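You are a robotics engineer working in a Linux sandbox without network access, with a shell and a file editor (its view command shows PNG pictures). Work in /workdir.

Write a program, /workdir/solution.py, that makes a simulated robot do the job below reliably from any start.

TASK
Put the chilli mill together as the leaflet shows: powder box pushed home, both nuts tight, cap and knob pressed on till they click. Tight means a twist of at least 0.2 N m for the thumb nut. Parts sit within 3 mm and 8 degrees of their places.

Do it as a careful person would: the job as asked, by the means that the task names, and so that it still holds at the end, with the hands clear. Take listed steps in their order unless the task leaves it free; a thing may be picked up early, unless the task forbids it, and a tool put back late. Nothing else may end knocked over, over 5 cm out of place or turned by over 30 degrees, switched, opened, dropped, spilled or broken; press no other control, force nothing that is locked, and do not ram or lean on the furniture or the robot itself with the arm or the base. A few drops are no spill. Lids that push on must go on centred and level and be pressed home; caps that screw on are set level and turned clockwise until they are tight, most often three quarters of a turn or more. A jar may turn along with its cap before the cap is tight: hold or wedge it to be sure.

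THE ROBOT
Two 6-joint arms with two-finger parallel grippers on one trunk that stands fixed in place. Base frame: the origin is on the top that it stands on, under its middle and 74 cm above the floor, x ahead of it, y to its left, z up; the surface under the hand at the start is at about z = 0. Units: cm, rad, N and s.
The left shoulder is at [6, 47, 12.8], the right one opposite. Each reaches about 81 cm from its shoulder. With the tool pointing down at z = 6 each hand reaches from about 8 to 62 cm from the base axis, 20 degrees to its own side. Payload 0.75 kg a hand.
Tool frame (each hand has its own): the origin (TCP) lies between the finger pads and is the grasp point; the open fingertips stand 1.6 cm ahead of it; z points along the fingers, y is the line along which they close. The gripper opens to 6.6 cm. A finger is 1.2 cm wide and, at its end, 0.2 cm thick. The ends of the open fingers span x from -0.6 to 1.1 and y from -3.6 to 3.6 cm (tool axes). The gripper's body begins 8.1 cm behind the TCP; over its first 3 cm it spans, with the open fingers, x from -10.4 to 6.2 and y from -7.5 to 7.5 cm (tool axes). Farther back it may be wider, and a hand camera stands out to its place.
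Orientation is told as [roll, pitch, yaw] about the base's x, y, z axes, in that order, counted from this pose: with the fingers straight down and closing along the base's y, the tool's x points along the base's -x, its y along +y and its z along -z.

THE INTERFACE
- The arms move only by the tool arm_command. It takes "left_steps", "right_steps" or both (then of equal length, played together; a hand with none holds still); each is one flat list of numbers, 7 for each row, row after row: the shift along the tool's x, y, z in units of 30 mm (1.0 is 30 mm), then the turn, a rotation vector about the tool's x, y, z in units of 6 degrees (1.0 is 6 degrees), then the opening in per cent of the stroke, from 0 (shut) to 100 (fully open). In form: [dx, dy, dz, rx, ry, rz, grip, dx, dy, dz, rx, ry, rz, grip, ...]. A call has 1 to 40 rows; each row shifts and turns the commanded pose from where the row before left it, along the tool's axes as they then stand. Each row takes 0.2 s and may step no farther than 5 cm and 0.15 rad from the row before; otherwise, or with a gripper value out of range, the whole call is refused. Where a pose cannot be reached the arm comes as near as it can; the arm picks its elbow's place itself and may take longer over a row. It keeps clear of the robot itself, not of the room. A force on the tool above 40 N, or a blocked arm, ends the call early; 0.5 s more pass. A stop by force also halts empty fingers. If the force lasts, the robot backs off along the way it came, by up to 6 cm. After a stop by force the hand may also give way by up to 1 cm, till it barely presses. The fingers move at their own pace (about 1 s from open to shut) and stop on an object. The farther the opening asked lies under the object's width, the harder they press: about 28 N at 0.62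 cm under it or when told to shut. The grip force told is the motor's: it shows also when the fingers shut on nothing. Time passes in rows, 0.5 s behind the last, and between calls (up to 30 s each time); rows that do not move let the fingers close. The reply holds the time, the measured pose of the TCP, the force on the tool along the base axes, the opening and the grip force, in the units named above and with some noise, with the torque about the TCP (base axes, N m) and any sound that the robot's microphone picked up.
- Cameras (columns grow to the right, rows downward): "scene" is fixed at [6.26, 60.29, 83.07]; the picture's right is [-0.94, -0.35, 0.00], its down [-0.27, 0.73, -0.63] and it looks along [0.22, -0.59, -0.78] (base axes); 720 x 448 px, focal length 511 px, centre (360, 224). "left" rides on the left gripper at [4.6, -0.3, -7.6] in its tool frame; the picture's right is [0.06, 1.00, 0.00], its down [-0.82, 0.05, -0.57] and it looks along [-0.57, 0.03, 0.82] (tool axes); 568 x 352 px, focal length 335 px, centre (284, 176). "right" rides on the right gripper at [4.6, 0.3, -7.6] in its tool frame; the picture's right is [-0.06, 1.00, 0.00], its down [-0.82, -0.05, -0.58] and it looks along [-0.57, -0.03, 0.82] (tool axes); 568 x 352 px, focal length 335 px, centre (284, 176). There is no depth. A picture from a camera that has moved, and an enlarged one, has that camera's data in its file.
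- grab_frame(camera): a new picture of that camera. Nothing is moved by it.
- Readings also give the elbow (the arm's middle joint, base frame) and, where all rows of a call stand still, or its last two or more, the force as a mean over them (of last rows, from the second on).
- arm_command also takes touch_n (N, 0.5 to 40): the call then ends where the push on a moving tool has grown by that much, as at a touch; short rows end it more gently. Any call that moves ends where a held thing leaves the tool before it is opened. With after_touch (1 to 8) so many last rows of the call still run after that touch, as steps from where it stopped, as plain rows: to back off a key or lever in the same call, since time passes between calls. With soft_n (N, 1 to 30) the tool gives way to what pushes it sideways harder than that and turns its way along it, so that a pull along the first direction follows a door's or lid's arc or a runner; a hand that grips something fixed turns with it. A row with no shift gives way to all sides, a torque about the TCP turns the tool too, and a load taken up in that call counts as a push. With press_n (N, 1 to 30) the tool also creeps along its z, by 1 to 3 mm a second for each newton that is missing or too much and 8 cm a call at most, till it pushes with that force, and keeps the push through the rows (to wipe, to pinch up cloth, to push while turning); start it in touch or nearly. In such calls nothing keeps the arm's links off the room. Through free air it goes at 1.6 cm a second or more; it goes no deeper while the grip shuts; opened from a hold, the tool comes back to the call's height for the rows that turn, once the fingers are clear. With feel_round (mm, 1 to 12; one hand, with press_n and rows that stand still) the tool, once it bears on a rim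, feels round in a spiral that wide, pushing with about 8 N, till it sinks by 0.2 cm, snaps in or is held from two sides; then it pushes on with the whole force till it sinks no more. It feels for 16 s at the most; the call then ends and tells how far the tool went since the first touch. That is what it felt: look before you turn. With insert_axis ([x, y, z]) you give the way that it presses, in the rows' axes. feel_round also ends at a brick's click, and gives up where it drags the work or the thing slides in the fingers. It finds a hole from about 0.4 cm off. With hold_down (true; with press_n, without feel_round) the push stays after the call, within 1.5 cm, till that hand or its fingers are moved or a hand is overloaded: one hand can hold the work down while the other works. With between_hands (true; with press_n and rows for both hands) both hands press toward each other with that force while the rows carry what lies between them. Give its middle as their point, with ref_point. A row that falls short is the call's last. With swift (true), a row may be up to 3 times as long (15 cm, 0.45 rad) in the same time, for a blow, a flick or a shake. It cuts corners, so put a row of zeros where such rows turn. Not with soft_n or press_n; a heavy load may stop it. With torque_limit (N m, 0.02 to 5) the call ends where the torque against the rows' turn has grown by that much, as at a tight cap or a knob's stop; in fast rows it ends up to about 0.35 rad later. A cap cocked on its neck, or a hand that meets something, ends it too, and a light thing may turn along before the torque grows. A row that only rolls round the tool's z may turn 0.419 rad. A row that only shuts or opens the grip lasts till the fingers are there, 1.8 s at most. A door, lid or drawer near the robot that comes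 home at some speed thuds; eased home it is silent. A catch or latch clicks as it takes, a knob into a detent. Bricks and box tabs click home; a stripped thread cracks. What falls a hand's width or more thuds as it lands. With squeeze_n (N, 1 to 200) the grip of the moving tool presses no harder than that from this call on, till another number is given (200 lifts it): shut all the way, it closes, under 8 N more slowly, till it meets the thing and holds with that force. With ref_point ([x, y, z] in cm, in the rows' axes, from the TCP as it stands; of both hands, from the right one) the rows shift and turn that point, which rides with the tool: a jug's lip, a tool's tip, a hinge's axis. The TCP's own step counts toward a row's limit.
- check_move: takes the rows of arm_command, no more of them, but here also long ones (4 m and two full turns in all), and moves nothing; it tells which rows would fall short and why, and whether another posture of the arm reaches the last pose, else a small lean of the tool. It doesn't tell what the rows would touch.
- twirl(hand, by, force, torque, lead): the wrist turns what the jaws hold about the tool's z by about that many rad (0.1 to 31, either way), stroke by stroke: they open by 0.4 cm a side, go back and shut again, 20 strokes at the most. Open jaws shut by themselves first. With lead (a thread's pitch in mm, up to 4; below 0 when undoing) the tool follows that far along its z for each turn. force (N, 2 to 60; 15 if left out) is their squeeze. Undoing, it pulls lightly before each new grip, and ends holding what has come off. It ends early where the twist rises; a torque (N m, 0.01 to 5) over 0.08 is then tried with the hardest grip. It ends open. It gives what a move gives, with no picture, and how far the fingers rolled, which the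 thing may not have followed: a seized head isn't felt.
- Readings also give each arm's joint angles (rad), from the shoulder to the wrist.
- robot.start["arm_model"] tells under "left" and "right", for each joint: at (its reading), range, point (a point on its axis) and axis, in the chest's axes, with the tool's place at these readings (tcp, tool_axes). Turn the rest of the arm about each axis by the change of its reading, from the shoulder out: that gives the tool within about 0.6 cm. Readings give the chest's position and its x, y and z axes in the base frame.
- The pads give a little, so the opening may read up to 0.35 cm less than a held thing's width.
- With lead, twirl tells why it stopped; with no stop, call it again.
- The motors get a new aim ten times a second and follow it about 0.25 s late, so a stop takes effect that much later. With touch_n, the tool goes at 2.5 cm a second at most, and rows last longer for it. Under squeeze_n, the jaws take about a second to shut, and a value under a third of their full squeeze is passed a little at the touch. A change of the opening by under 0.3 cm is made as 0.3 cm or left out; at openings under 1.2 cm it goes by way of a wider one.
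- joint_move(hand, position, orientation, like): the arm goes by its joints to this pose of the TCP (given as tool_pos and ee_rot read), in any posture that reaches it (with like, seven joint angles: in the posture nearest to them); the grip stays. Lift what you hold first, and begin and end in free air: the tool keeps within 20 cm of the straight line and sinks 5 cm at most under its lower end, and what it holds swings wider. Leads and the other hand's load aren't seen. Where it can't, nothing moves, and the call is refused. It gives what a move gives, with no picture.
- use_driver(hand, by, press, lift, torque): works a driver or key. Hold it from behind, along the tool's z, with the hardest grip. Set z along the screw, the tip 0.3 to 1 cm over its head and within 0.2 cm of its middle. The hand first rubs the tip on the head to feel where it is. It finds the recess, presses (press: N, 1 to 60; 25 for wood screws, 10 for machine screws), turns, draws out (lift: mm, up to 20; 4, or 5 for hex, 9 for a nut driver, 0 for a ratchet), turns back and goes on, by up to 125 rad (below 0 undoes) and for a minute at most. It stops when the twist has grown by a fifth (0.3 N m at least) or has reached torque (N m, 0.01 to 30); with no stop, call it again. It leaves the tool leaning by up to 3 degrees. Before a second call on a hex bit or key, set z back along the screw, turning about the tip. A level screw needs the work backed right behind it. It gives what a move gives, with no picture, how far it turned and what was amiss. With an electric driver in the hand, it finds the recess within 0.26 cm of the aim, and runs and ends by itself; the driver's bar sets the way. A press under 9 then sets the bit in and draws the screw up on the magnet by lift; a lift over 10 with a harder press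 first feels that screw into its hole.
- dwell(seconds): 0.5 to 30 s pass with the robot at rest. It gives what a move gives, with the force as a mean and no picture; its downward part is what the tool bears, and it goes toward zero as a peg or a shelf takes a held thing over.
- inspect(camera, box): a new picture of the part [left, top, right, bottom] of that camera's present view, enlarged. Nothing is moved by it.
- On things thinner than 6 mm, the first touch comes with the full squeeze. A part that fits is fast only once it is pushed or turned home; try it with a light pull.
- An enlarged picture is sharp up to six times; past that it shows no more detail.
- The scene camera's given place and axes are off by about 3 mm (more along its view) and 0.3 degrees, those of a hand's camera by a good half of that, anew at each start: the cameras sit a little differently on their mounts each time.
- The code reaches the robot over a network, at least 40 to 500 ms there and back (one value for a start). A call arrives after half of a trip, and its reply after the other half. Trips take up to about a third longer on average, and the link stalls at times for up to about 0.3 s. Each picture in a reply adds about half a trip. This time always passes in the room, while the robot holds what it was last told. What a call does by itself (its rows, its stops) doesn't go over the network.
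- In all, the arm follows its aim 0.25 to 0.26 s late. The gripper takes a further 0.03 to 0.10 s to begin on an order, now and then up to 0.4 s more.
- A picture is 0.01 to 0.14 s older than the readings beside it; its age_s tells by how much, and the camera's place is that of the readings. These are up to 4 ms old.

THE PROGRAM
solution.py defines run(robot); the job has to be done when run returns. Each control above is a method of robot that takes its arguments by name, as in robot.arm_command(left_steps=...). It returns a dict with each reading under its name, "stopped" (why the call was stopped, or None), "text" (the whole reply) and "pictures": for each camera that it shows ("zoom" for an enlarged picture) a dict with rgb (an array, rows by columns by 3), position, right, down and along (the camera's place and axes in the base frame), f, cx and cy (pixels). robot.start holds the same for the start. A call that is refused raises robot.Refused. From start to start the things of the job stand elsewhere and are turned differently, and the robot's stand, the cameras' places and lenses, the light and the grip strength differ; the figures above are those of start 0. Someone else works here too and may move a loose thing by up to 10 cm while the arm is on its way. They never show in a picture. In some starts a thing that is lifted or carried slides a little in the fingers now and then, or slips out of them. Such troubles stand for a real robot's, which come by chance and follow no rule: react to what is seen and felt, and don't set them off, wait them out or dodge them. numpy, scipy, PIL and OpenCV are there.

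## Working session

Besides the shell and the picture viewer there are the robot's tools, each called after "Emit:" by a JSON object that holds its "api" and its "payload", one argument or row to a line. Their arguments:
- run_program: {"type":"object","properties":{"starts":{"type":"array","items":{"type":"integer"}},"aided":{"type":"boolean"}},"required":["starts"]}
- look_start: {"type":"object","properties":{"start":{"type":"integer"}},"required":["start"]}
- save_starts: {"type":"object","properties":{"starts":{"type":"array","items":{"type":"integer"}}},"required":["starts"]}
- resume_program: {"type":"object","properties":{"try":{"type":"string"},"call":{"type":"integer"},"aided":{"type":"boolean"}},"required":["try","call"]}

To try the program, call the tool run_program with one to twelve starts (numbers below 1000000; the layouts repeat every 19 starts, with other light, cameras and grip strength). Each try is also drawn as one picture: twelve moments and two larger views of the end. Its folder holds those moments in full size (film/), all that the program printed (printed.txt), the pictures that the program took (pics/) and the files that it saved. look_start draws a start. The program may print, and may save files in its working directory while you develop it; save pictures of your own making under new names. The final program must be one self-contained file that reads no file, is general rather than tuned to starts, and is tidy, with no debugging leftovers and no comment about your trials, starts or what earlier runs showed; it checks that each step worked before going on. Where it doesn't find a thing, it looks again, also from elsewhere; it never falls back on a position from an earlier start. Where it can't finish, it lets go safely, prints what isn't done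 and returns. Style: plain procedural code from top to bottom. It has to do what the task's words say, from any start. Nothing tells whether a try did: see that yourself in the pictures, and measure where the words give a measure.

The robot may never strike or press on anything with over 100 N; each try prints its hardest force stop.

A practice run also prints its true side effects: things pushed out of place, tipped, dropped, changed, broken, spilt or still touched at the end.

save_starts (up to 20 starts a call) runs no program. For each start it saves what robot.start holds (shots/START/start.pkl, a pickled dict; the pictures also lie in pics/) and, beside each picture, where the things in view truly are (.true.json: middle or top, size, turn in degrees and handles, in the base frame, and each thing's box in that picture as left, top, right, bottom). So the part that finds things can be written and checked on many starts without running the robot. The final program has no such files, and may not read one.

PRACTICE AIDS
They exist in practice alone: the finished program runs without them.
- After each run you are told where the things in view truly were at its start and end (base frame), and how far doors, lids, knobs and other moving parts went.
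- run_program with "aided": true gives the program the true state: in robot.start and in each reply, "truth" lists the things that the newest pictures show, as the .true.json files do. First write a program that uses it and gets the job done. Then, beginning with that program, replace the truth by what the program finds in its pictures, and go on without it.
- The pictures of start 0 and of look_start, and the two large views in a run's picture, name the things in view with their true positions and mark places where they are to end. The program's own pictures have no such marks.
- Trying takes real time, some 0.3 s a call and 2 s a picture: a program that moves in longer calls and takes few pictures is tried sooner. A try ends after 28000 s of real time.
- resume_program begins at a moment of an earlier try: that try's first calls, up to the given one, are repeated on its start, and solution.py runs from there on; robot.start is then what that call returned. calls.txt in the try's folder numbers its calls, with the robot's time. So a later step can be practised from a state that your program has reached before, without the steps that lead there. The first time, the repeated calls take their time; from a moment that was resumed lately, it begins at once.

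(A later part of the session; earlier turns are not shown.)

```bash
cd /workdir; cat > dev/dl.sh <<'EOF'
#!/bin/bash
# dl.sh RUN start... : short log of drop tests
r=$1; shift
for s in "$@"; do echo "=== $s"; grep -v -E "  mill |  grip |seen .*[0-9] $|^  File|^    |^$|Traceback|  meas " /workdir/runs/${r}_start$s/log.txt | sed 's/arm_command {} //; s/ hand out of reach, approached as far as the arm can//; s/, \[[-0-9., ]*\], .@[0-9]*.)/)/; s/ pitch -\?0\.0[0-2]//' | cut -c1-${W:-150}; done
EOF
chmod +x dev/dl.sh; dev/dl.sh 055 0 1 2 3
```

```text
=== 0
  64    94   grasp first nut 2.6 True shut 2.42 short -0.00
  72   112 SAVED dropped_nut
  74   114   spot nut (31.5 -23.3 0.3 roll 0.00 xyaw 0) 0.0:2.19 1.6:1.42 3.1:2.14 [([29.0, -15.8, 1.1], -89.0, 0), ([31.7, -23.3, 1.1], -90.0, 0)]
  77   116   spot nut (31.6 -23.4 0.1 roll 0.00 xyaw 0) 0.0:2.44 1.6:1.47 3.1:2.36 [([29.0, -15.8, 1.1], -89.0, 0), ([31.7, -23.3, 1.1], -90.0, 0)]
  77   116 NO FLIP 0.0
  79   119   spot nut (31.7 -23.2 1.8 roll -3.14 xyaw 0) 0.0:2.17 1.6:1.37 3.1:2.18 [([29.0, -15.8, 1.1], -89.0, 0), ([31.7, -23.3, 1.1], -90.0, 0)]
  82   121   spot nut (31.6 -23.4 0.1 roll 0.00 xyaw 0) 0.0:2.46 1.6:1.40 3.1:2.33 [([29.0, -15.8, 1.1], -89.0, 0), ([31.7, -23.3, 1.1], -90.0, 0)]
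  98   139   grasp first nut 2.6 True shut 2.46 short -0.10
  99   139 == TAKEN first nut [([29.0, -15.8, 1.1], -89.0, 0), ([31.6, -23.4, 4.5], -90.0, 0)]
 129   174   grasp spacer 1.9 True shut 1.79 short -0.16
 136   190 SAVED dropped_spacer
 138   192   spot spacer None 0.0:0.76 1.6:0.81 ([31.5, -28.2, 1.3], -45.0, 90)
 140   196   spot spacer None 0.0:0.65 1.6:0.84 ([31.5, -28.2, 1.3], -45.0, 90)
 142   199   spot spacer (38.8 -35.1 1.4 roll 1.58 xyaw -26) 0.0:0.64 1.6:0.98 ([31.5, -28.2, 1.3], -45.0, 90)
 145   201   spot spacer None 0.0:0.13 1.6:0.81 ([31.5, -28.2, 1.3], -45.0, 90)
 147   205   spot spacer None 0.0:0.77 1.6:0.78 ([31.5, -28.2, 1.3], -45.0, 90)
 149   208   spot spacer None 0.0:0.70 1.6:0.17 ([31.5, -28.2, 1.3], -45.0, 90)
 151   212   spot spacer (45.7 -29.1 1.3 roll 1.61 xyaw -177) 0.0:0.63 1.6:1.06 ([31.5, -28.2, 1.3], -45.0, 90)
 154   214   spot spacer (46.0 -29.1 1.3 roll 1.59 xyaw -175) 0.0:0.02 1.6:0.96 ([31.5, -28.2, 1.3], -45.0, 90)
 154   214   LAY spacer (46.0 -29.1 1.3 roll 1.59 xyaw -175) 5.3 4.3 8.0 7.2 8.7 24.4 22.9
 156   223     seen spacer <46.00 -29.36 1.36 y4.9 t88.9> 0.12 NOT THERE
 156   223   grasp spacer 1.9 None shut 0.00 short 0.00
 158   228   spot spacer None 0.0:0.65 1.6:0.70 ([31.5, -28.2, 1.3], -45.0, 90)
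 160   231   spot spacer (43.3 -25.5 1.3 roll 1.58 xyaw 179) 0.0:0.75 1.6:0.93 ([31.5, -28.2, 1.3], -45.0, 90)
 163   234   spot spacer None 0.0:0.28 1.6:0.56 ([31.5, -28.2, 1.3], -45.0, 90)
 165   237   spot spacer (39.5 -35.3 1.4 roll 1.58 xyaw -26) 0.0:0.66 1.6:0.98 ([31.5, -28.2, 1.3], -45.0, 90)
 168   239   spot spacer (39.9 -35.5 1.3 roll 1.68 xyaw -18) 0.0:0.17 1.6:0.92 ([31.5, -28.2, 1.3], -45.0, 90)
 168   239   LAY spacer (39.9 -35.5 1.3 roll 1.68 xyaw -18) 48.1 49.3 52.7 54.7 32.5 17.4 18.7
 170   244     seen spacer <39.45 -37.23 1.22 y165.5 t87.6> 0.00 NOT THERE
 170   244   grasp spacer 1.95 None shut 0.00 short 0.00
 172   248   spot spacer None 0.0:0.66 1.6:0.83 ([31.5, -28.2, 1.3], -45.0, 90)
 174   251   spot spacer (44.8 -11.9 1.4 roll 1.58 xyaw 4) 0.0:0.76 1.6:0.96 ([31.5, -28.2, 1.3], -45.0, 90)
 177   253   spot spacer (46.6 -11.8 1.3 roll 1.51 xyaw -179) 0.0:0.33 1.6:0.86 ([31.5, -28.2, 1.3], -45.0, 90)
 177   253   LAY spacer (46.6 -11.8 1.3 roll 1.51 xyaw -179) inf inf 19.4 23.6 15.8 8.8 7.8
 196   276   grasp spacer 1.95 False shut 0.27 short -0.06
 198   280   spot spacer (46.0 -42.9 1.4 roll 1.57 xyaw -180) 0.0:0.68 1.6:0.94 ([31.3, -28.5, 1.3], -45.0, 90)
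 201   283   spot spacer (44.8 -39.3 1.3 roll 1.58 xyaw 0) 0.0:0.49 1.6:0.87 ([31.3, -28.5, 1.3], -45.0, 90)
 201   283   LAY spacer (44.8 -39.3 1.3 roll 1.58 xyaw 0) 19.8 18.8 20.1 21.8 20.6 10.7 inf
 219   305   grasp spacer 1.95 False shut 0.31 short -0.10
 221   309   spot spacer None 0.0:0.62 1.6:0.39 ([31.3, -28.4, 1.3], -45.0, 90)
 223   312   spot spacer (43.1 -25.7 1.3 roll 1.58 xyaw 179) 0.0:0.61 1.6:0.92 ([31.3, -28.4, 1.3], -45.0, 90)
 226   314   spot spacer (43.1 -26.5 1.3 roll 1.57 xyaw -180) 0.0:0.32 1.6:0.95 ([31.3, -28.4, 1.3], -45.0, 90)
 226   314   LAY spacer (43.1 -26.5 1.3 roll 1.57 xyaw -180) 17.8 12.3 20.3 16.1 22.1 12.2 22.7
 241   339   grasp spacer 1.95 False shut 0.00 short 0.06
 243   346   spot spacer None 0.0:0.66 1.6:0.82 ([31.4, -27.7, 1.3], -44.0, 90)
 245   349   spot spacer (43.1 -24.9 1.4 roll 1.59 xyaw 178) 0.0:0.74 1.6:0.96 ([31.4, -27.7, 1.3], -44.0, 90)
 248   351   spot spacer None 0.0:0.32 1.6:0.79 ([31.4, -27.7, 1.3], -44.0, 90)
 250   354   spot spacer (38.5 -34.6 1.4 roll 1.59 xyaw -26) 0.0:0.65 1.6:0.99 ([31.4, -27.7, 1.3], -44.0, 90)
 253   356   spot spacer None 0.0:0.15 1.6:0.79 ([31.4, -27.7, 1.3], -44.0, 90)
 255   359   spot spacer None 0.0:0.71 1.6:0.67 ([31.4, -27.7, 1.3], -44.0, 90)
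 257   363   spot spacer None 0.0:0.77 1.6:0.23 ([31.4, -27.7, 1.3], -44.0, 90)
 259   366   spot spacer (45.4 -28.5 1.3 roll 1.61 xyaw -177) 0.0:0.61 1.6:1.03 ([31.4, -27.7, 1.3], -44.0, 90)
 262   369   spot spacer (45.9 -28.5 1.4 roll 1.59 xyaw -175) 0.0:0.02 1.6:0.96 ([31.4, -27.7, 1.3], -44.0, 90)
 262   369   LAY spacer (45.9 -28.5 1.4 roll 1.59 xyaw -175) 5.8 4.8 8.5 7.7 9.2 28.3 30.7
 264   377     seen spacer <45.93 -28.58 1.37 y5.3 t88.9> 0.18 NOT THERE
 264   377   grasp spacer 1.9 None shut 0.00 short 0.00
 266   382   spot spacer None 0.0:0.64 1.6:0.75 ([31.4, -27.7, 1.3], -44.0, 90)
 268   385   spot spacer (43.1 -24.8 1.3 roll 1.59 xyaw 178) 0.0:0.77 1.6:1.00 ([31.4, -27.7, 1.3], -44.0, 90)
 271   388   spot spacer None 0.0:0.31 1.6:0.78 ([31.4, -27.7, 1.3], -44.0, 90)
 273   390   spot spacer (39.0 -34.7 1.4 roll 1.58 xyaw -27) 0.0:0.66 1.6:0.94 ([31.4, -27.7, 1.3], -44.0, 90)
 276   392   spot spacer None 0.0:0.13 1.6:0.48 ([31.4, -27.7, 1.3], -44.0, 90)
 278   396   spot spacer (23.7 -11.9 1.4 roll 1.58 xyaw -150) 0.0:0.16 1.6:0.97 ([31.4, -27.7, 1.3], -44.0, 90)
 281   398   spot spacer None 0.0:0.30 1.6:0.79 ([31.4, -27.7, 1.3], -44.0, 90)
 283   401   spot spacer None 0.0:0.23 1.6:0.14 ([31.4, -27.7, 1.3], -44.0, 90)
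 285   405   spot spacer (43.3 -25.6 1.4 roll 1.54 xyaw 179) 0.0:0.58 1.6:1.01 ([31.4, -27.7, 1.3], -44.0, 90)
 288   407   spot spacer (43.1 -25.7 1.3 roll 1.56 xyaw -180) 0.0:0.32 1.6:0.96 ([31.4, -27.7, 1.3], -44.0, 90)
 288   407   LAY spacer (43.1 -25.7 1.3 roll 1.56 xyaw -180) 20.6 15.1 23.3 18.9 24.0 18.4 25.4
 300   426   grasp spacer 1.9 False shut 0.00 short 1.82
 302   430   spot spacer None 0.0:0.64 1.6:0.62 ([31.4, -27.8, 1.3], -44.0, 90)
 304   433   spot spacer (45.0 -12.2 1.4 roll 1.58 xyaw 3) 0.0:0.73 1.6:0.97 ([31.4, -27.8, 1.3], -44.0, 90)
 307   435   spot spacer (45.1 -12.2 1.3 roll 1.50 xyaw 4) 0.0:0.26 1.6:0.90 ([31.4, -27.8, 1.3], -44.0, 90)
 307   435   LAY spacer (45.1 -12.2 1.3 roll 1.50 xyaw 4) 8.7 8.3 10.8 11.4 15.7 26.6 23.8
 309   443     seen spacer (44.67 -11.93 1.37 y3.1 t86.1) 0.06 NOT THERE
 309   443   grasp spacer 1.9 None shut 0.00 short 0.00
 311   448   spot spacer (37.9 -36.4 1.4 roll 1.57 xyaw 152) 0.0:0.65 1.6:1.10 ([31.4, -27.8, 1.3], -44.0, 90)
 314   450   spot spacer (41.0 -35.3 1.4 roll 1.67 xyaw -18) 0.0:0.20 1.6:0.93 ([31.4, -27.8, 1.3], -44.0, 90)
 314   450   LAY spacer (41.0 -35.3 1.4 roll 1.67 xyaw -18) 44.8 31.1 25.1 25.1 23.5 18.7 16.0
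 316   459     seen spacer <40.43 -36.98 1.24 y165.1 t86.6> 0.00 NOT THERE
 316   459   grasp spacer 1.95 None shut 0.00 short 0.00
 318   466   spot spacer (37.9 -36.4 1.4 roll 1.57 xyaw 152) 0.0:0.13 1.6:1.12 ([31.4, -27.8, 1.3], -44.0, 90)
 321   469   spot spacer None 0.0:0.19 1.6:0.41 ([31.4, -27.8, 1.3], -44.0, 90)
 323   472   spot spacer (43.3 -24.9 1.4 roll 1.59 xyaw 178) 0.0:0.63 1.6:0.93 ([31.4, -27.8, 1.3], -44.0, 90)
 326   475   spot spacer None 0.0:0.34 1.6:0.79 ([31.4, -27.8, 1.3], -44.0, 90)
 328   477   spot spacer (39.3 -34.8 1.3 roll 1.59 xyaw -27) 0.0:0.68 1.6:1.00 ([31.4, -27.8, 1.3], -44.0, 90)
 331   479   spot spacer (40.0 -35.0 1.4 roll 1.66 xyaw -18) 0.0:0.10 1.6:0.95 ([31.4, -27.8, 1.3], -44.0, 90)
 331   479   LAY spacer (40.0 -35.0 1.4 roll 1.66 xyaw -18) 52.2 56.8 54.1 54.2 23.8 23.7 21.9
 333   488     seen spacer <39.31 -36.64 1.27 y165.1 t86.7> 0.00 NOT THERE
 333   488   grasp spacer 1.95 None shut 0.00 short 0.00
 335   495   spot spacer (39.2 -34.9 1.4 roll 1.56 xyaw -28) 0.0:0.62 1.6:1.05 ([31.4, -27.8, 1.3], -44.0, 90)
 338   498   spot spacer (38.5 -34.5 1.3 roll 1.66 xyaw -18) 0.0:0.13 1.6:0.95 ([31.4, -27.8, 1.3], -44.0, 90)
 338   498   LAY spacer (38.5 -34.5 1.3 roll 1.66 xyaw -18) 35.0 30.8 18.7 22.3 12.6 37.2 34.5
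 342   506     seen spacer <37.73 -33.96 1.41 y161.1 t64.0> 0.67 NOT THERE
 342   506   grasp spacer 1.9 None shut 0.00 short 0.00
 344   510   spot spacer (39.0 -34.8 1.4 roll 1.57 xyaw -28) 0.0:0.08 1.6:1.08 ([31.4, -27.8, 1.3], -44.0, 90)
 347   513   spot spacer (41.3 -35.4 1.3 roll 1.67 xyaw -18) 0.0:0.24 1.6:0.93 ([31.4, -27.8, 1.3], -44.0, 90)
 347   513   LAY spacer (41.3 -35.4 1.3 roll 1.67 xyaw -18) 46.7 33.6 20.2 22.6 19.5 23.8 17.1
 349   522     seen spacer <40.37 -36.96 1.25 y165.3 t86.9> 0.00 NOT THERE
 349   522   grasp spacer 1.95 None shut 0.00 short 0.00
<run_path>.Trouble: the spacer could not be picked up
=== 1
  35    53    ! ['stopped in row 5 (left hand): the arm was blocked; cp is now the measured one'] 'stopped in row 5 (left hand): the arm was blocked; 
  47    65    ! arm_command {'touch_n': 8} ["stopped in row 6 (left hand): force changed by as much as was asked; cp now lies on the row's line, as fa
  72    99     seen cap (25.68 -35.86 0.39 y-0.0 t0.0) 0.30 NOT THERE
  72    99   grasp cap 1.8 None shut 0.00 short 0.00
  74   102   spot cap (25.3 -36.1 0.4 roll 0.00 xyaw 0) 0.0:0.62 1.6:0.58 ([24.4, -36.1, 1.4], -89.0, 0)
  77   105   spot cap None 0.0:0.35 1.6:0.37 ([24.4, -36.1, 1.4], -89.0, 0)
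  79   108   spot cap (49.1 -7.5 1.3 roll 1.57 xyaw -0) 0.0:0.28 1.6:0.71 ([24.4, -36.1, 1.4], -89.0, 0)
  82   110   spot cap None  ([24.4, -36.1, 1.4], -89.0, 0)
  84   113   spot cap None  ([24.4, -36.1, 1.4], -89.0, 0)
  86   116   spot cap (49.3 -10.3 1.3 roll 1.57 xyaw -30) 0.0:0.38 1.6:0.53 ([24.4, -36.1, 1.4], -89.0, 0)
  89   118   spot cap None  ([24.4, -36.1, 1.4], -89.0, 0)
  91   122   spot cap (25.1 -36.2 0.5 roll -0.00 xyaw -0) 0.0:0.91 1.6:0.77 ([24.4, -36.1, 1.4], -89.0, 0)
  94   123   spot cap None 0.0:0.37 1.6:0.33 ([24.4, -36.1, 1.4], -89.0, 0)
  96   126   spot cap None  ([24.4, -36.1, 1.4], -89.0, 0)
  98   129   spot cap (28.4 0.0 1.3 roll 1.57 xyaw -152) 0.0:0.99 1.6:1.23 ([24.4, -36.1, 1.4], -89.0, 0)
 101   131   spot cap (29.5 -0.8 1.4 roll 1.54 xyaw 89) 0.0:0.70 1.6:0.82 ([24.4, -36.1, 1.4], -89.0, 0)
 101   131   LAY cap (29.5 -0.8 1.4 roll 1.54 xyaw 89) inf 4.6 60.8 4.0 314.6 149.1 150.5
 103   136     seen cap (28.46 -0.23 1.39 y90.0 t87.6) 0.00 NOT THERE
 103   136   grasp cap 1.8 None shut 0.00 short 0.00
 105   140   spot cap (25.8 -36.6 0.4 roll -0.00 xyaw 0) 0.0:0.54 1.6:0.52 ([24.4, -36.1, 1.4], -89.0, 0)
 108   142   spot cap None 0.0:0.44 1.6:0.33 ([24.4, -36.1, 1.4], -89.0, 0)
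 110   145   spot cap (49.2 -5.5 1.3 roll 1.57 xyaw 0) 0.0:0.29 1.6:0.58 ([24.4, -36.1, 1.4], -89.0, 0)
 113   148   spot cap None  ([24.4, -36.1, 1.4], -89.0, 0)
 115   151   spot cap None  ([24.4, -36.1, 1.4], -89.0, 0)
 117   153   spot cap (49.8 -10.9 1.2 roll 1.57 xyaw -90) 0.0:0.56 1.6:0.73 ([24.4, -36.1, 1.4], -89.0, 0)
 120   156   spot cap None  ([24.4, -36.1, 1.4], -89.0, 0)
 122   160   spot cap (25.3 -36.2 0.4 roll 0.00 xyaw -0) 0.0:0.89 1.6:0.72 ([24.4, -36.1, 1.4], -89.0, 0)
 125   161   spot cap None 0.0:0.41 1.6:0.33 ([24.4, -36.1, 1.4], -89.0, 0)
 127   164   spot cap None  ([24.4, -36.1, 1.4], -89.0, 0)
 129   167   spot cap (28.7 2.1 1.3 roll 1.57 xyaw -31) 0.0:0.94 1.6:1.05 ([24.4, -36.1, 1.4], -89.0, 0)
 132   169   spot cap (29.3 -1.3 0.4 roll -0.00 xyaw 0) 0.0:0.86 1.6:0.83 ([24.4, -36.1, 1.4], -89.0, 0)
 134   173     seen cap (29.70 -1.34 0.48 y0.0 t0.0) 0.00 NOT THERE
 134   173   grasp cap 1.8 None shut 0.00 short 0.00
 136   177   spot cap (48.8 -11.3 1.3 roll 1.57 xyaw -0) 0.0:0.58 1.6:0.97 ([24.4, -36.1, 1.4], -89.0, 0)
 139   180   spot cap None  ([24.4, -36.1, 1.4], -89.0, 0)
 141   182   spot cap (49.1 -7.5 1.3 roll 1.57 xyaw -0) 0.0:0.50 1.6:1.11 ([24.4, -36.1, 1.4], -89.0, 0)
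 144   184   spot cap None  ([24.4, -36.1, 1.4], -89.0, 0)
 146   187   spot cap None  ([24.4, -36.1, 1.4], -89.0, 0)
 148   190   spot cap None 0.0:0.31 1.6:0.19 ([24.4, -36.1, 1.4], -89.0, 0)
 150   192   spot cap (25.2 -36.2 0.4 roll -0.00 xyaw 0) 0.0:0.96 1.6:0.86 ([24.4, -36.1, 1.4], -89.0, 0)
 153   194   spot cap None 0.0:0.42 1.6:0.32 ([24.4, -36.1, 1.4], -89.0, 0)
 155   197   spot cap None  ([24.4, -36.1, 1.4], -89.0, 0)
 157   200   spot cap (28.7 2.0 1.3 roll 1.57 xyaw -32) 0.0:0.95 1.6:1.08 ([24.4, -36.1, 1.4], -89.0, 0)
 160   202   spot cap (29.4 -1.2 0.4 roll -0.00 xyaw -0) 0.0:0.97 1.6:0.81 ([24.4, -36.1, 1.4], -89.0, 0)
 162   206     seen cap (28.76 -0.93 0.41 y0.0 t0.1) 0.00 NOT THERE
 162   206   grasp cap 1.8 None shut 0.00 short 0.00
 164   210   spot cap (25.1 -35.6 1.3 roll 1.58 xyaw -59) 0.0:0.46 1.6:0.59 ([24.4, -36.1, 1.4], -89.0, 0)
 167   212   spot cap None 0.0:0.36 1.6:0.41 ([24.4, -36.1, 1.4], -89.0, 0)
 169   215   spot cap None 0.0:0.23 1.6:0.39 ([24.4, -36.1, 1.4], -89.0, 0)
 171   218   spot cap None  ([24.4, -36.1, 1.4], -89.0, 0)
 173   221   spot cap (48.9 -7.7 1.3 roll 1.57 xyaw 0) 0.0:0.37 1.6:0.54 ([24.4, -36.1, 1.4], -89.0, 0)
 176   224   spot cap None  ([24.4, -36.1, 1.4], -89.0, 0)
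 178   227   spot cap (25.2 -36.2 0.4 roll -0.00 xyaw 0) 0.0:0.88 1.6:0.74 ([24.4, -36.1, 1.4], -89.0, 0)
 181   228   spot cap (25.1 -36.1 0.5 roll -0.00 xyaw -0) 0.0:0.58 1.6:0.34 ([24.4, -36.1, 1.4], -89.0, 0)
 185   234     seen cap (25.69 -35.86 0.50 y-0.0 t0.1) 0.36 NOT THERE
 185   234   grasp cap 1.8 None shut 0.00 short 0.00
 187   238   spot cap (49.1 -18.0 0.4 roll 0.00 xyaw 0) 0.0:0.79 1.6:0.64 ([24.4, -36.1, 1.4], -89.0, 0)
 190   240   spot cap None  ([24.4, -36.1, 1.4], -89.0, 0)
 192   242   spot cap None 0.0:0.16 1.6:0.45 ([24.4, -36.1, 1.4], -89.0, 0)
 194   245   spot cap None  ([24.4, -36.1, 1.4], -89.0, 0)
 196   248   spot cap (49.1 -6.9 1.3 roll 1.57 xyaw 0) 0.0:0.51 1.6:0.71 ([24.4, -36.1, 1.4], -89.0, 0)
 199   251   spot cap None  ([24.4, -36.1, 1.4], -89.0, 0)
 201   254   spot cap (25.3 -36.2 0.3 roll 0.00 xyaw -0) 0.0:1.02 1.6:0.80 ([24.4, -36.1, 1.4], -89.0, 0)
 204   255   spot cap None 0.0:0.38 1.6:0.37 ([24.4, -36.1, 1.4], -89.0, 0)
 206   258   spot cap None 0.0:0.17 1.6:0.31 ([24.4, -36.1, 1.4], -89.0, 0)
 208   261   spot cap (28.7 2.0 1.3 roll 1.57 xyaw -31) 0.0:0.94 1.6:1.11 ([24.4, -36.1, 1.4], -89.0, 0)
 211   263   spot cap (29.9 -1.1 0.2 roll 0.00 xyaw -0) 0.0:0.95 1.6:0.86 ([24.4, -36.1, 1.4], -89.0, 0)
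 213   267     seen cap (29.89 -1.30 0.22 y-0.0 t0.0) 0.00 NOT THERE
 213   267   grasp cap 1.8 None shut 0.00 short 0.00
 215   271   spot cap (25.2 -36.0 1.3 roll 1.58 xyaw 59) 0.0:0.48 1.6:0.57 ([24.4, -36.1, 1.4], -89.0, 0)
 218   273   spot cap None 0.0:0.39 1.6:0.41 ([24.4, -36.1, 1.4], -89.0, 0)
 220   276   spot cap (49.1 -7.3 1.3 roll 1.57 xyaw 0) 0.0:0.18 1.6:0.52 ([24.4, -36.1, 1.4], -89.0, 0)
 223   278   spot cap None  ([24.4, -36.1, 1.4], -89.0, 0)
 225   281   spot cap None  ([24.4, -36.1, 1.4], -89.0, 0)
 227   284   spot cap None 0.0:0.22 1.6:0.24 ([24.4, -36.1, 1.4], -89.0, 0)
< truncated lines 178-322 >
...yaw 93) 0.0:0.80 1.6:0.83 ([28.5, -30.1, 1.3], -58.0, 87)
 542   666   LAY cap (29.2 -1.2 1.3 roll 1.55 xyaw 93) inf 5.1 57.8 4.1 303.3 147.0 153.0
 544   672     seen cap (28.51 -1.48 1.35 y92.3 t88.8) 0.00 NOT THERE
 544   672   grasp cap 1.8 None shut 0.00 short 0.00
 546   676   spot cap None 0.0:0.40 1.6:0.33 ([28.5, -30.1, 1.3], -58.0, 87)
 548   678   spot cap (29.5 -30.2 0.4 roll -0.00 xyaw 0) 0.0:0.93 1.6:0.52 ([28.5, -30.1, 1.3], -58.0, 87)
 551   681   spot cap None 0.0:0.16 1.6:0.25 ([28.5, -30.1, 1.3], -58.0, 87)
 553   683   spot cap None 0.0:0.32 1.6:0.32 ([28.5, -30.1, 1.3], -58.0, 87)
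 555   686   spot cap (49.3 -9.4 1.3 roll 1.57 xyaw -151) 0.0:0.48 1.6:0.89 ([28.5, -30.1, 1.3], -58.0, 87)
 558   689   spot cap None  ([28.5, -30.1, 1.3], -58.0, 87)
 560   693   spot cap (29.4 -30.0 0.4 roll -0.00 xyaw 0) 0.0:0.73 1.6:0.72 ([28.5, -30.1, 1.3], -58.0, 87)
 563   695   spot cap None 0.0:0.16 1.6:0.25 ([28.5, -30.1, 1.3], -58.0, 87)
 565   698   spot cap None  ([28.5, -30.1, 1.3], -58.0, 87)
 567   700   spot cap (28.2 1.2 0.4 roll -0.00 xyaw 0) 0.0:1.12 1.6:1.09 ([28.5, -30.1, 1.3], -58.0, 87)
 570   702   spot cap (29.3 -1.3 0.3 roll -0.00 xyaw -0) 0.0:0.98 1.6:0.93 ([28.5, -30.1, 1.3], -58.0, 87)
 572   707     seen cap (28.79 -0.85 0.31 y-0.0 t0.1) 0.00 NOT THERE
 572   707   grasp cap 1.8 None shut 0.00 short 0.00
 574   710   spot cap None 0.0:0.23 1.6:0.35 ([28.5, -30.1, 1.3], -58.0, 87)
 576   713   spot cap (29.5 -30.1 0.4 roll -0.00 xyaw 0) 0.0:0.96 1.6:0.49 ([28.5, -30.1, 1.3], -58.0, 87)
 579   715   spot cap None 0.0:0.15 1.6:0.26 ([28.5, -30.1, 1.3], -58.0, 87)
 581   718   spot cap None 0.0:0.14 1.6:0.41 ([28.5, -30.1, 1.3], -58.0, 87)
 583   721   spot cap (49.1 -7.6 1.3 roll 1.57 xyaw 0) 0.0:0.58 1.6:0.82 ([28.5, -30.1, 1.3], -58.0, 87)
 586   724   spot cap None  ([28.5, -30.1, 1.3], -58.0, 87)
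 588   727   spot cap None 0.0:0.38 1.6:0.44 ([28.5, -30.1, 1.3], -58.0, 87)
 590   730   spot cap None  ([28.5, -30.1, 1.3], -58.0, 87)
 592   733   spot cap (28.2 1.3 0.4 roll 0.00 xyaw 0) 0.0:1.12 1.6:1.09 ([28.5, -30.1, 1.3], -58.0, 87)
 595   735   spot cap (29.5 -1.3 0.3 roll -0.00 xyaw 0) 0.0:0.91 1.6:0.89 ([28.5, -30.1, 1.3], -58.0, 87)
 597   740     seen cap (29.40 -1.10 0.25 y-0.0 t0.0) 0.00 NOT THERE
 597   740   grasp cap 1.8 None shut 0.00 short 0.00
 599   743   spot cap None 0.0:0.28 1.6:0.18 ([28.5, -30.1, 1.3], -58.0, 87)
 601   746   spot cap (29.5 -30.3 0.4 roll -0.00 xyaw -0) 0.0:0.84 1.6:0.72 ([28.5, -30.1, 1.3], -58.0, 87)
 604   748   spot cap None 0.0:0.14 1.6:0.23 ([28.5, -30.1, 1.3], -58.0, 87)
 606   750   spot cap None 0.0:0.33 1.6:0.42 ([28.5, -30.1, 1.3], -58.0, 87)
 608   754   spot cap (16.0 10.7 0.4 roll -0.00 xyaw 0) 0.0:1.25 1.6:1.02 ([28.5, -30.1, 1.3], -58.0, 87)
 611   756   spot cap None  ([28.5, -30.1, 1.3], -58.0, 87)
 613   760   spot cap None 0.0:0.31 1.6:0.39 ([28.5, -30.1, 1.3], -58.0, 87)
 615   763   spot cap None  ([28.5, -30.1, 1.3], -58.0, 87)
 617   766   spot cap (28.7 2.1 1.3 roll 1.57 xyaw -30) 0.0:1.11 1.6:1.12 ([28.5, -30.1, 1.3], -58.0, 87)
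 620   768   spot cap (30.1 -0.3 1.5 roll 1.57 xyaw 4) 0.0:0.63 1.6:0.85 ([28.5, -30.1, 1.3], -58.0, 87)
 620   768   LAY cap (30.1 -0.3 1.5 roll 1.57 xyaw 4) 59.6 55.4 105.7 106.7 134.2 23.4 278.2
 622   774     seen cap (30.26 0.01 1.45 y4.6 t89.8) 0.00 NOT THERE
 622   774   grasp cap 2.0 None shut 0.00 short 0.00
 624   777   spot cap (48.7 -18.7 1.3 roll 1.57 xyaw -179) 0.0:0.40 1.6:0.55 ([28.5, -30.1, 1.3], -58.0, 87)
 627   780   spot cap None  ([28.5, -30.1, 1.3], -58.0, 87)
 629   782   spot cap (49.0 -7.5 1.3 roll 1.57 xyaw -0) 0.0:0.90 1.6:0.97 ([28.5, -30.1, 1.3], -58.0, 87)
 632   784   spot cap None 0.0:0.01 1.6:0.16 ([28.5, -30.1, 1.3], -58.0, 87)
 634   787   spot cap None 0.0:0.00 1.6:0.00 ([28.5, -30.1, 1.3], -58.0, 87)
 636   790   spot cap None 0.0:0.40 1.6:0.48 ([28.5, -30.1, 1.3], -58.0, 87)
 638   793   spot cap (30.0 -29.7 1.3 roll 1.57 xyaw -60) 0.0:0.46 1.6:0.50 ([28.5, -30.1, 1.3], -58.0, 87)
 641   795   spot cap None 0.0:0.17 1.6:0.32 ([28.5, -30.1, 1.3], -58.0, 87)
 643   798   spot cap None 0.0:0.18 1.6:0.35 ([28.5, -30.1, 1.3], -58.0, 87)
 645   801   spot cap (28.7 2.2 1.3 roll 1.57 xyaw -31) 0.0:1.06 1.6:1.07 ([28.5, -30.1, 1.3], -58.0, 87)
 648   803   spot cap (29.4 -1.3 0.2 roll -0.00 xyaw 0) 0.0:0.85 1.6:0.77 ([28.5, -30.1, 1.3], -58.0, 87)
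 650   807     seen cap (29.73 -1.86 0.26 y-0.0 t0.0) 0.00 NOT THERE
 650   807   grasp cap 1.8 None shut 0.00 short 0.00
 652   811   spot cap None 0.0:0.42 1.6:0.48 ([28.5, -30.1, 1.3], -58.0, 87)
 654   813   spot cap (29.5 -30.2 0.4 roll -0.00 xyaw -0) 0.0:0.99 1.6:0.63 ([28.5, -30.1, 1.3], -58.0, 87)
 657   816   spot cap None 0.0:0.24 1.6:0.31 ([28.5, -30.1, 1.3], -58.0, 87)
 659   818   spot cap (29.0 -29.1 1.3 roll 1.57 xyaw 31) 0.0:0.21 1.6:0.51 ([28.5, -30.1, 1.3], -58.0, 87)
 662   820   spot cap None 0.0:0.18 1.6:0.29 ([28.5, -30.1, 1.3], -58.0, 87)
 664   823   spot cap (30.2 -29.5 1.3 roll 1.57 xyaw -61) 0.0:0.44 1.6:0.52 ([28.5, -30.1, 1.3], -58.0, 87)
 667   825   spot cap None 0.0:0.20 1.6:0.34 ([28.5, -30.1, 1.3], -58.0, 87)
 669   827   spot cap None 0.0:0.38 1.6:0.44 ([28.5, -30.1, 1.3], -58.0, 87)
 671   830   spot cap None  ([28.5, -30.1, 1.3], -58.0, 87)
 673   833   spot cap (28.6 0.2 1.3 roll 1.57 xyaw -151) 0.0:0.91 1.6:1.08 ([28.5, -30.1, 1.3], -58.0, 87)
 676   835   spot cap (29.4 -1.1 1.3 roll 1.54 xyaw 91) 0.0:0.80 1.6:0.83 ([28.5, -30.1, 1.3], -58.0, 87)
 676   835   LAY cap (29.4 -1.1 1.3 roll 1.54 xyaw 91) inf 4.7 62.2 4.0 314.7 158.3 159.6
 678   841     seen cap (28.46 -1.20 1.36 y91.3 t87.9) 0.00 NOT THERE
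 678   841   grasp cap 1.8 None shut 0.00 short 0.00
<run_path>.Trouble: the cap could not be picked up
 692   858   grasp spacer 1.9 True shut 1.77 short 0.02
 699   873 SAVED dropped_spacer
 701   876   spot spacer (48.7 -17.0 1.3 roll 1.58 xyaw 1) 0.0:0.98 1.6:1.10 ([32.5, -36.4, 1.6], -97.0, 13)
 704   879   spot spacer (49.1 -17.0 1.4 roll 1.56 xyaw -3) 0.0:0.41 1.6:1.27 ([32.5, -36.4, 1.6], -97.0, 13)
 704   879   LAY spacer (49.1 -17.0 1.4 roll 1.56 xyaw -3) 9.0 5.7 7.5 8.7 8.4 3.6 4.7
 708   886     seen spacer (50.00 -17.20 1.54 y-0.8 t84.5) 0.00 NOT THERE
 708   886   grasp spacer 1.95 None shut 0.00 short 0.00
 710   890   spot spacer (33.3 -36.5 0.4 roll -0.00 xyaw 0) 0.0:1.11 1.6:0.92 ([32.5, -36.4, 1.6], -97.0, 13)
 713   893   spot spacer (33.3 -36.4 0.2 roll -0.00 xyaw 0) 0.0:1.32 1.6:0.64 ([32.5, -36.4, 1.6], -97.0, 13)
 725   908   grasp spacer 1.9 True shut 1.77 short -0.06
 726   908 == TAKEN spacer ([32.2, -36.4, 5.1], -100.0, 13)
 756   942   grasp bar 2.4 True shut 2.36 short -0.17
 763   954 SAVED dropped_bar
 765   958   spot bar (38.1 -23.2 1.1 roll 0.01 xyaw 92) 0.0:1.72 ([37.5, -23.4, 1.3], -89.0, 29)
 768   960   spot bar (38.2 -23.1 0.7 roll 0.04 xyaw 92) 0.0:1.93 ([37.5, -23.4, 1.3], -89.0, 29)
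 785   981   grasp bar 2.4 False shut 0.68 short 0.46
 787   986   spot bar None 0.0:0.94 ([36.4, -23.9, 1.6], -89.0, 90)
 789   988   spot bar None 0.0:0.77 ([36.4, -23.9, 1.6], -89.0, 90)
 791   991   spot bar None 0.0:0.77 ([36.4, -23.9, 1.6], -89.0, 90)
 793   994   spot bar None 0.0:1.28 ([36.4, -23.9, 1.6], -89.0, 90)
 795   997   spot bar None 0.0:1.12 ([36.4, -23.9, 1.6], -89.0, 90)
 797  1000   spot bar None 0.0:1.01 ([36.4, -23.9, 1.6], -89.0, 90)
 799  1004   spot bar None 0.0:0.84 ([36.4, -23.9, 1.6], -89.0, 90)
 801  1008   spot bar None  ([36.4, -23.9, 1.6], -89.0, 90)
 803  1011   spot bar (37.4 -23.7 1.1 roll 0.01 xyaw 91) 0.0:1.63 ([36.4, -23.9, 1.6], -89.0, 90)
 806  1014   spot bar None 0.0:0.99 ([36.4, -23.9, 1.6], -89.0, 90)
<run_path>.Trouble: the bar was not found
 824  1032   grasp knob 2.65 True shut 2.51 short -0.23
 831  1046 SAVED dropped_knob
 833  1048   spot knob (37.4 -29.7 1.4 roll 1.42 xyaw -32) 0.0:1.24 1.4:1.73 ([35.3, -31.9, 2.3], -52.0, 166)
 836  1050   spot knob (38.0 -32.8 1.4 roll 1.40 xyaw -123) 0.0:1.30 1.4:1.42 ([35.3, -31.9, 2.3], -52.0, 166)
 836  1050   LAY knob (38.0 -32.8 1.4 roll 1.40 xyaw -123) 1.7 0.7 3.5 3.6 4.2 4.8 3.6
 852  1071   grasp knob 2.65 True shut 2.51 short 0.09
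 863  1093   spot knob (33.0 -33.3 1.3 roll 1.41 xyaw -122) 0.0:1.68 1.4:1.94 ([30.7, -32.6, 1.6], -169.0, 79)
 866  1095   spot knob (32.6 -33.6 1.5 roll 1.43 xyaw -135) 0.0:1.33 1.4:2.68 ([30.7, -32.6, 1.6], -169.0, 79)
 866  1095   LAY knob (32.6 -33.6 1.5 roll 1.43 xyaw -135) 6.3 3.5 3.8 3.4 4.4 5.2 3.5
 882  1115   grasp knob 2.65 True shut 2.51 short -0.12
 891  1133   spot knob (25.8 -36.8 1.3 roll 1.41 xyaw 148) 0.0:1.37 1.4:1.90 ([25.8, -35.3, 1.6], 102.0, 79)
 894  1135   spot knob (25.4 -36.6 1.3 roll 1.38 xyaw 139) 0.0:0.88 1.4:2.32 ([25.8, -35.3, 1.6], 102.0, 79)
 894  1135   LAY knob (25.4 -36.6 1.3 roll 1.38 xyaw 139) inf 0.0 4.7 3.0 5.5 4.3 3.8
 906  1152   grasp knob 2.65 True shut 2.51 short 0.02
 920  1177   spot knob (30.2 -31.2 0.4 roll 0.00 xyaw 0) 0.0:2.39 1.4:1.55 ([29.6, -31.3, 2.2], 151.0, 0)
 923  1179   spot knob (30.1 -31.2 0.6 roll 0.00 xyaw -0) 0.0:2.13 1.4:1.27 ([29.6, -31.3, 2.2], 151.0, 0)
 936  1194   grasp knob 2.65 True shut 2.60 short -0.09
 937  1194 == TAKEN knob ([29.7, -31.4, 5.9], 149.0, 20)
=== 2
  56    71   LAY crank (49.9 -27.8 1.6 roll -0.25 pitch -0.20 xyaw -53) 6.3 5.3 3.2 5.4 6.6 6.3 4.2 5.7
  68    85   grasp crank 0.7 True shut 0.60 short -0.02
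  98   119   grasp crank 2.0 True shut 1.95 short -0.03
 105   134 SAVED dropped_crank
 107   136   spot crank (40.1 -37.1 1.9 roll -3.02 pitch 0.06 xyaw -176) 0.0:2.35 1.6:1.08 -1.6:1.06 3.1:2.41 ([36.5, -37.2, 1.8], 4.0, 0)
 110   140   spot crank (33.6 -37.7 0.4 roll -0.02 xyaw 4) 0.0:2.51 1.6:1.27 -1.6:0.61 3.1:2.46 ([36.5, -37.2, 1.8], 4.0, 0)
 110   140 NO FLIP 0.0
 112   145   spot crank (40.1 -37.0 2.0 roll -3.00 pitch 0.06 xyaw -176) 0.0:2.36 1.6:1.16 -1.6:1.08 3.1:2.41 ([36.5, -37.2, 1.8], 4.0, 0)
 115   148   spot crank (33.6 -37.7 0.4 roll -0.02 xyaw 4) 0.0:2.51 1.6:1.30 -1.6:1.30 3.1:2.47 ([36.5, -37.2, 1.8], 4.0, 0)
 130   165   grasp crank 2.0 True shut 1.95 short -0.00
 131   165 == TAKEN crank ([36.3, -37.2, 5.2], 3.0, 0)
 161   198   grasp bar 2.4 True shut 2.37 short -0.02
 168   208 SAVED dropped_bar
 170   212   spot bar (42.7 -30.4 1.1 roll 0.00 xyaw 92) 0.0:1.75 ([42.2, -30.1, 1.3], -87.0, 29)
 173   214   spot bar (42.9 -30.3 0.8 roll 0.04 xyaw 92) 0.0:1.92 ([42.2, -30.1, 1.3], -87.0, 29)
 192   235   grasp bar 2.4 False shut 0.68 short 0.17
 194   240   spot bar None 0.0:0.93 ([40.7, -30.6, 1.6], -87.0, 90)
 196   242   spot bar None 0.0:0.82 ([40.7, -30.6, 1.6], -87.0, 90)
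 198   245   spot bar None 0.0:0.85 ([40.7, -30.6, 1.6], -87.0, 90)
 200   248   spot bar None 0.0:1.31 ([40.7, -30.6, 1.6], -87.0, 90)
 202   251   spot bar None 0.0:1.14 ([40.7, -30.6, 1.6], -87.0, 90)
 204   254   spot bar (40.6 -30.7 1.1 roll -0.02 xyaw 93) 0.0:1.50 ([40.7, -30.6, 1.6], -87.0, 90)
 207   256   spot bar None 0.0:1.01 ([40.7, -30.6, 1.6], -87.0, 90)
 209   259   spot bar None 0.0:1.08 ([40.7, -30.6, 1.6], -87.0, 90)
 211   263   spot bar None  ([40.7, -30.6, 1.6], -87.0, 90)
 213   265   spot bar (41.5 -31.2 1.2 roll 0.02 xyaw 93) 0.0:1.70 ([40.7, -30.6, 1.6], -87.0, 90)
 216   268   spot bar None 0.0:0.99 ([40.7, -30.6, 1.6], -87.0, 90)
<run_path>.Trouble: the bar was not found
=== 3
  44    65    ! ['stopped in row 8 (left hand): the held thing left the tool; cp is now the measured one'] 'stopped in row 8 (left hand): the held thi
  60    83    ! arm_command {'touch_n': 8} ["stopped in row 5 (left hand): force changed by as much as was asked; cp now lies on the row's line, as fa
  98   131   LAY crank (30.0 -26.8 0.9 roll 0.46 xyaw 30) 4.3 3.5 1.7 3.8 5.6 4.0 1.2 2.3
 110   147   grasp crank 0.7 True shut 0.60 short 0.03
 139   186   grasp crank 2.0 True shut 1.96 short -0.11
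 145   203    ! ['stopped in row 4 (right hand): force passed its limit at 40 N (the readings are from after the stop); cp is no'] 'stopped in row 4 (
 146   208 SAVED dropped_crank
 148   211   spot crank (41.0 -34.7 2.1 roll 3.04 pitch -0.09 xyaw 150) 0.0:2.43 1.6:1.31 -1.6:1.21 3.1:2.55 ([37.7, -32.9, 1.8], 150.0, 0)
 151   215   spot crank (41.0 -34.8 0.6 roll 0.00 xyaw 150) 0.0:2.23 1.6:1.14 -1.6:1.07 3.1:1.81 ([37.7, -32.9, 1.8], 150.0, 0)
 166   234   grasp crank 2.0 True shut 1.96 short 0.01
 167   234 == TAKEN crank ([37.4, -33.1, 4.9], 150.0, 1)
 190   262   grasp cap 1.8 True shut 1.64 short -0.01
 197   278 SAVED dropped_cap
 199   280   spot cap (35.6 -31.5 1.3 roll 1.57 xyaw -120) 0.0:0.73 1.6:0.92 ([27.2, -35.7, 1.3], -152.0, 87)
 202   282   spot cap None  ([27.2, -35.7, 1.3], -152.0, 87)
 204   284   spot cap None 0.0:0.49 1.6:0.28 ([27.2, -35.7, 1.3], -152.0, 87)
 206   287   spot cap (35.2 -30.5 1.3 roll 1.58 xyaw -30) 0.0:0.47 1.6:0.78 ([27.2, -35.7, 1.3], -152.0, 87)
 209   289   spot cap None  ([27.2, -35.7, 1.3], -152.0, 87)
 211   291   spot cap (18.6 10.5 0.5 roll -0.00 xyaw 0) 0.0:0.78 1.6:0.53 ([27.2, -35.7, 1.3], -152.0, 87)
 214   294   spot cap None  ([27.2, -35.7, 1.3], -152.0, 87)
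 216   298   spot cap (27.4 -36.0 0.4 roll 0.00 xyaw 0) 0.0:1.05 1.6:0.92 ([27.2, -35.7, 1.3], -152.0, 87)
 219   299   spot cap (27.9 -35.8 0.3 roll -0.00 xyaw 0) 0.0:0.60 1.6:0.57 ([27.2, -35.7, 1.3], -152.0, 87)
 231   314   grasp cap 1.8 True shut 1.92 short 0.03
 232   314 == TAKEN cap ([27.0, -35.6, 4.8], -155.0, 89)
 242   327   spot crank (40.9 -34.7 2.0 roll 3.04 pitch -0.09 xyaw 150) 0.0:2.44 1.6:1.33 -1.6:1.13 3.1:2.56 ([37.6, -32.9, 1.8], 150.0, 0)
 245   330   spot crank (40.9 -34.7 0.6 roll 0.00 xyaw 150) 0.0:2.23 1.6:1.43 -1.6:1.09 3.1:1.86 ([37.6, -32.9, 1.8], 150.0, 0)
 260   349   grasp crank 2.0 True shut 1.96 short -0.01
 265   356    ! ['heard: thud'] None
 267   362 SAVED dropped_crank
 269   365   spot crank (36.2 -31.1 2.1 roll 3.03 pitch -0.08 xyaw 150) 0.0:2.43 1.6:1.23 -1.6:1.26 3.1:2.53 ([33.0, -29.3, 1.8], 150.0, 0)
 272   368   spot crank (36.3 -31.1 0.7 roll 0.00 xyaw 150) 0.0:2.29 1.6:1.38 -1.6:1.10 3.1:1.94 ([33.0, -29.3, 1.8], 150.0, 0)
 275   372   LAY crank (36.3 -31.0 0.6 roll 0.00 xyaw 150) 3.8 3.6 1.5 2.9 3.3 2.2 0.0 2.4
 287   388   grasp crank 0.7 True shut 0.60 short -0.05
 297   403   spot crank (41.8 -37.5 0.9 roll -0.24 pitch -0.05 xyaw 89) 0.0:1.84 1.6:1.81 -1.6:1.41 3.1:1.59 ([41.5, -33.9, 1.8], 90.0, 0)
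 300   406   spot crank (41.3 -37.4 2.3 roll 2.74 pitch -0.11 xyaw 87) 0.0:2.13 1.6:1.82 -1.6:1.44 3.1:2.29 ([41.5, -33.9, 1.8], 90.0, 0)
 300   406   LAY crank (41.3 -37.4 2.3 roll 2.74 pitch -0.11 xyaw 87) 9.3 8.9
 316   430   grasp crank 2.0 True shut 1.96 short -0.02
 327   453   spot crank (31.4 -26.4 2.1 roll -2.90 pitch 0.06 xyaw -139) 0.0:1.95 1.6:1.15 -1.6:1.14 3.1:2.35 ([28.7, -28.8, 1.8], -138.0, 0)
 330   456   spot crank (31.5 -26.6 0.7 roll -0.00 xyaw -138) 0.0:2.14 1.6:1.29 -1.6:1.46 3.1:1.77 ([28.7, -28.8, 1.8], -138.0, 0)
 345   474   grasp crank 2.0 True shut 1.96 short 0.05
 346   474 == TAKEN crank ([28.5, -29.0, 5.1], -138.0, 1)
```

```bash
cd /workdir && wc -l src/*.py && cat build.sh && cat dev/dl.sh && ls runs | tail -20
```

```text
     5 src/00_head.py
    86 src/10_geometry.py
   123 src/20_shapes.py
   333 src/30_vision.py
   311 src/40_arms.py
   104 src/50_calib.py
   269 src/60_finding.py
   112 src/65_mill.py
   277 src/70_taking.py
   131 src/75_fitting.py
   303 src/80_steps.py
    63 src/90_run.py
  2117 total
#!/bin/bash
# usage: build.sh [dev files...]   (no arguments: the clean program)
cd /workdir
cat src/*.py > solution.py
if [ $# -gt 0 ]; then cat dev/hooks.py >> solution.py; for f in "$@"; do cat dev/$f >> solution.py; done; fi
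python3 -m py_compile solution.py && wc -l solution.py
#!/bin/bash
# dl.sh RUN start... : short log of drop tests
r=$1; shift
for s in "$@"; do echo "=== $s"; grep -v -E "  mill |  grip |seen .*[0-9] $|^  File|^    |^$|Traceback|  meas " /workdir/runs/${r}_start$s/log.txt | sed 's/arm_command {} //; s/ hand out of reach, approached as far as the arm can//; s/, \[[-0-9., ]*\], .@[0-9]*.)/)/; s/ pitch -\?0\.0[0-2]//' | cut -c1-${W:-150}; done
052_start15
052_start17
052_start18
052_start2
052_start3
052_start5
052_start7
053_start11
054_start0
054_start1
054_start2
054_start3
054_start4
054_start5
055_start0
055_start1
055_start2
055_start3
055_start4
055_start5
```

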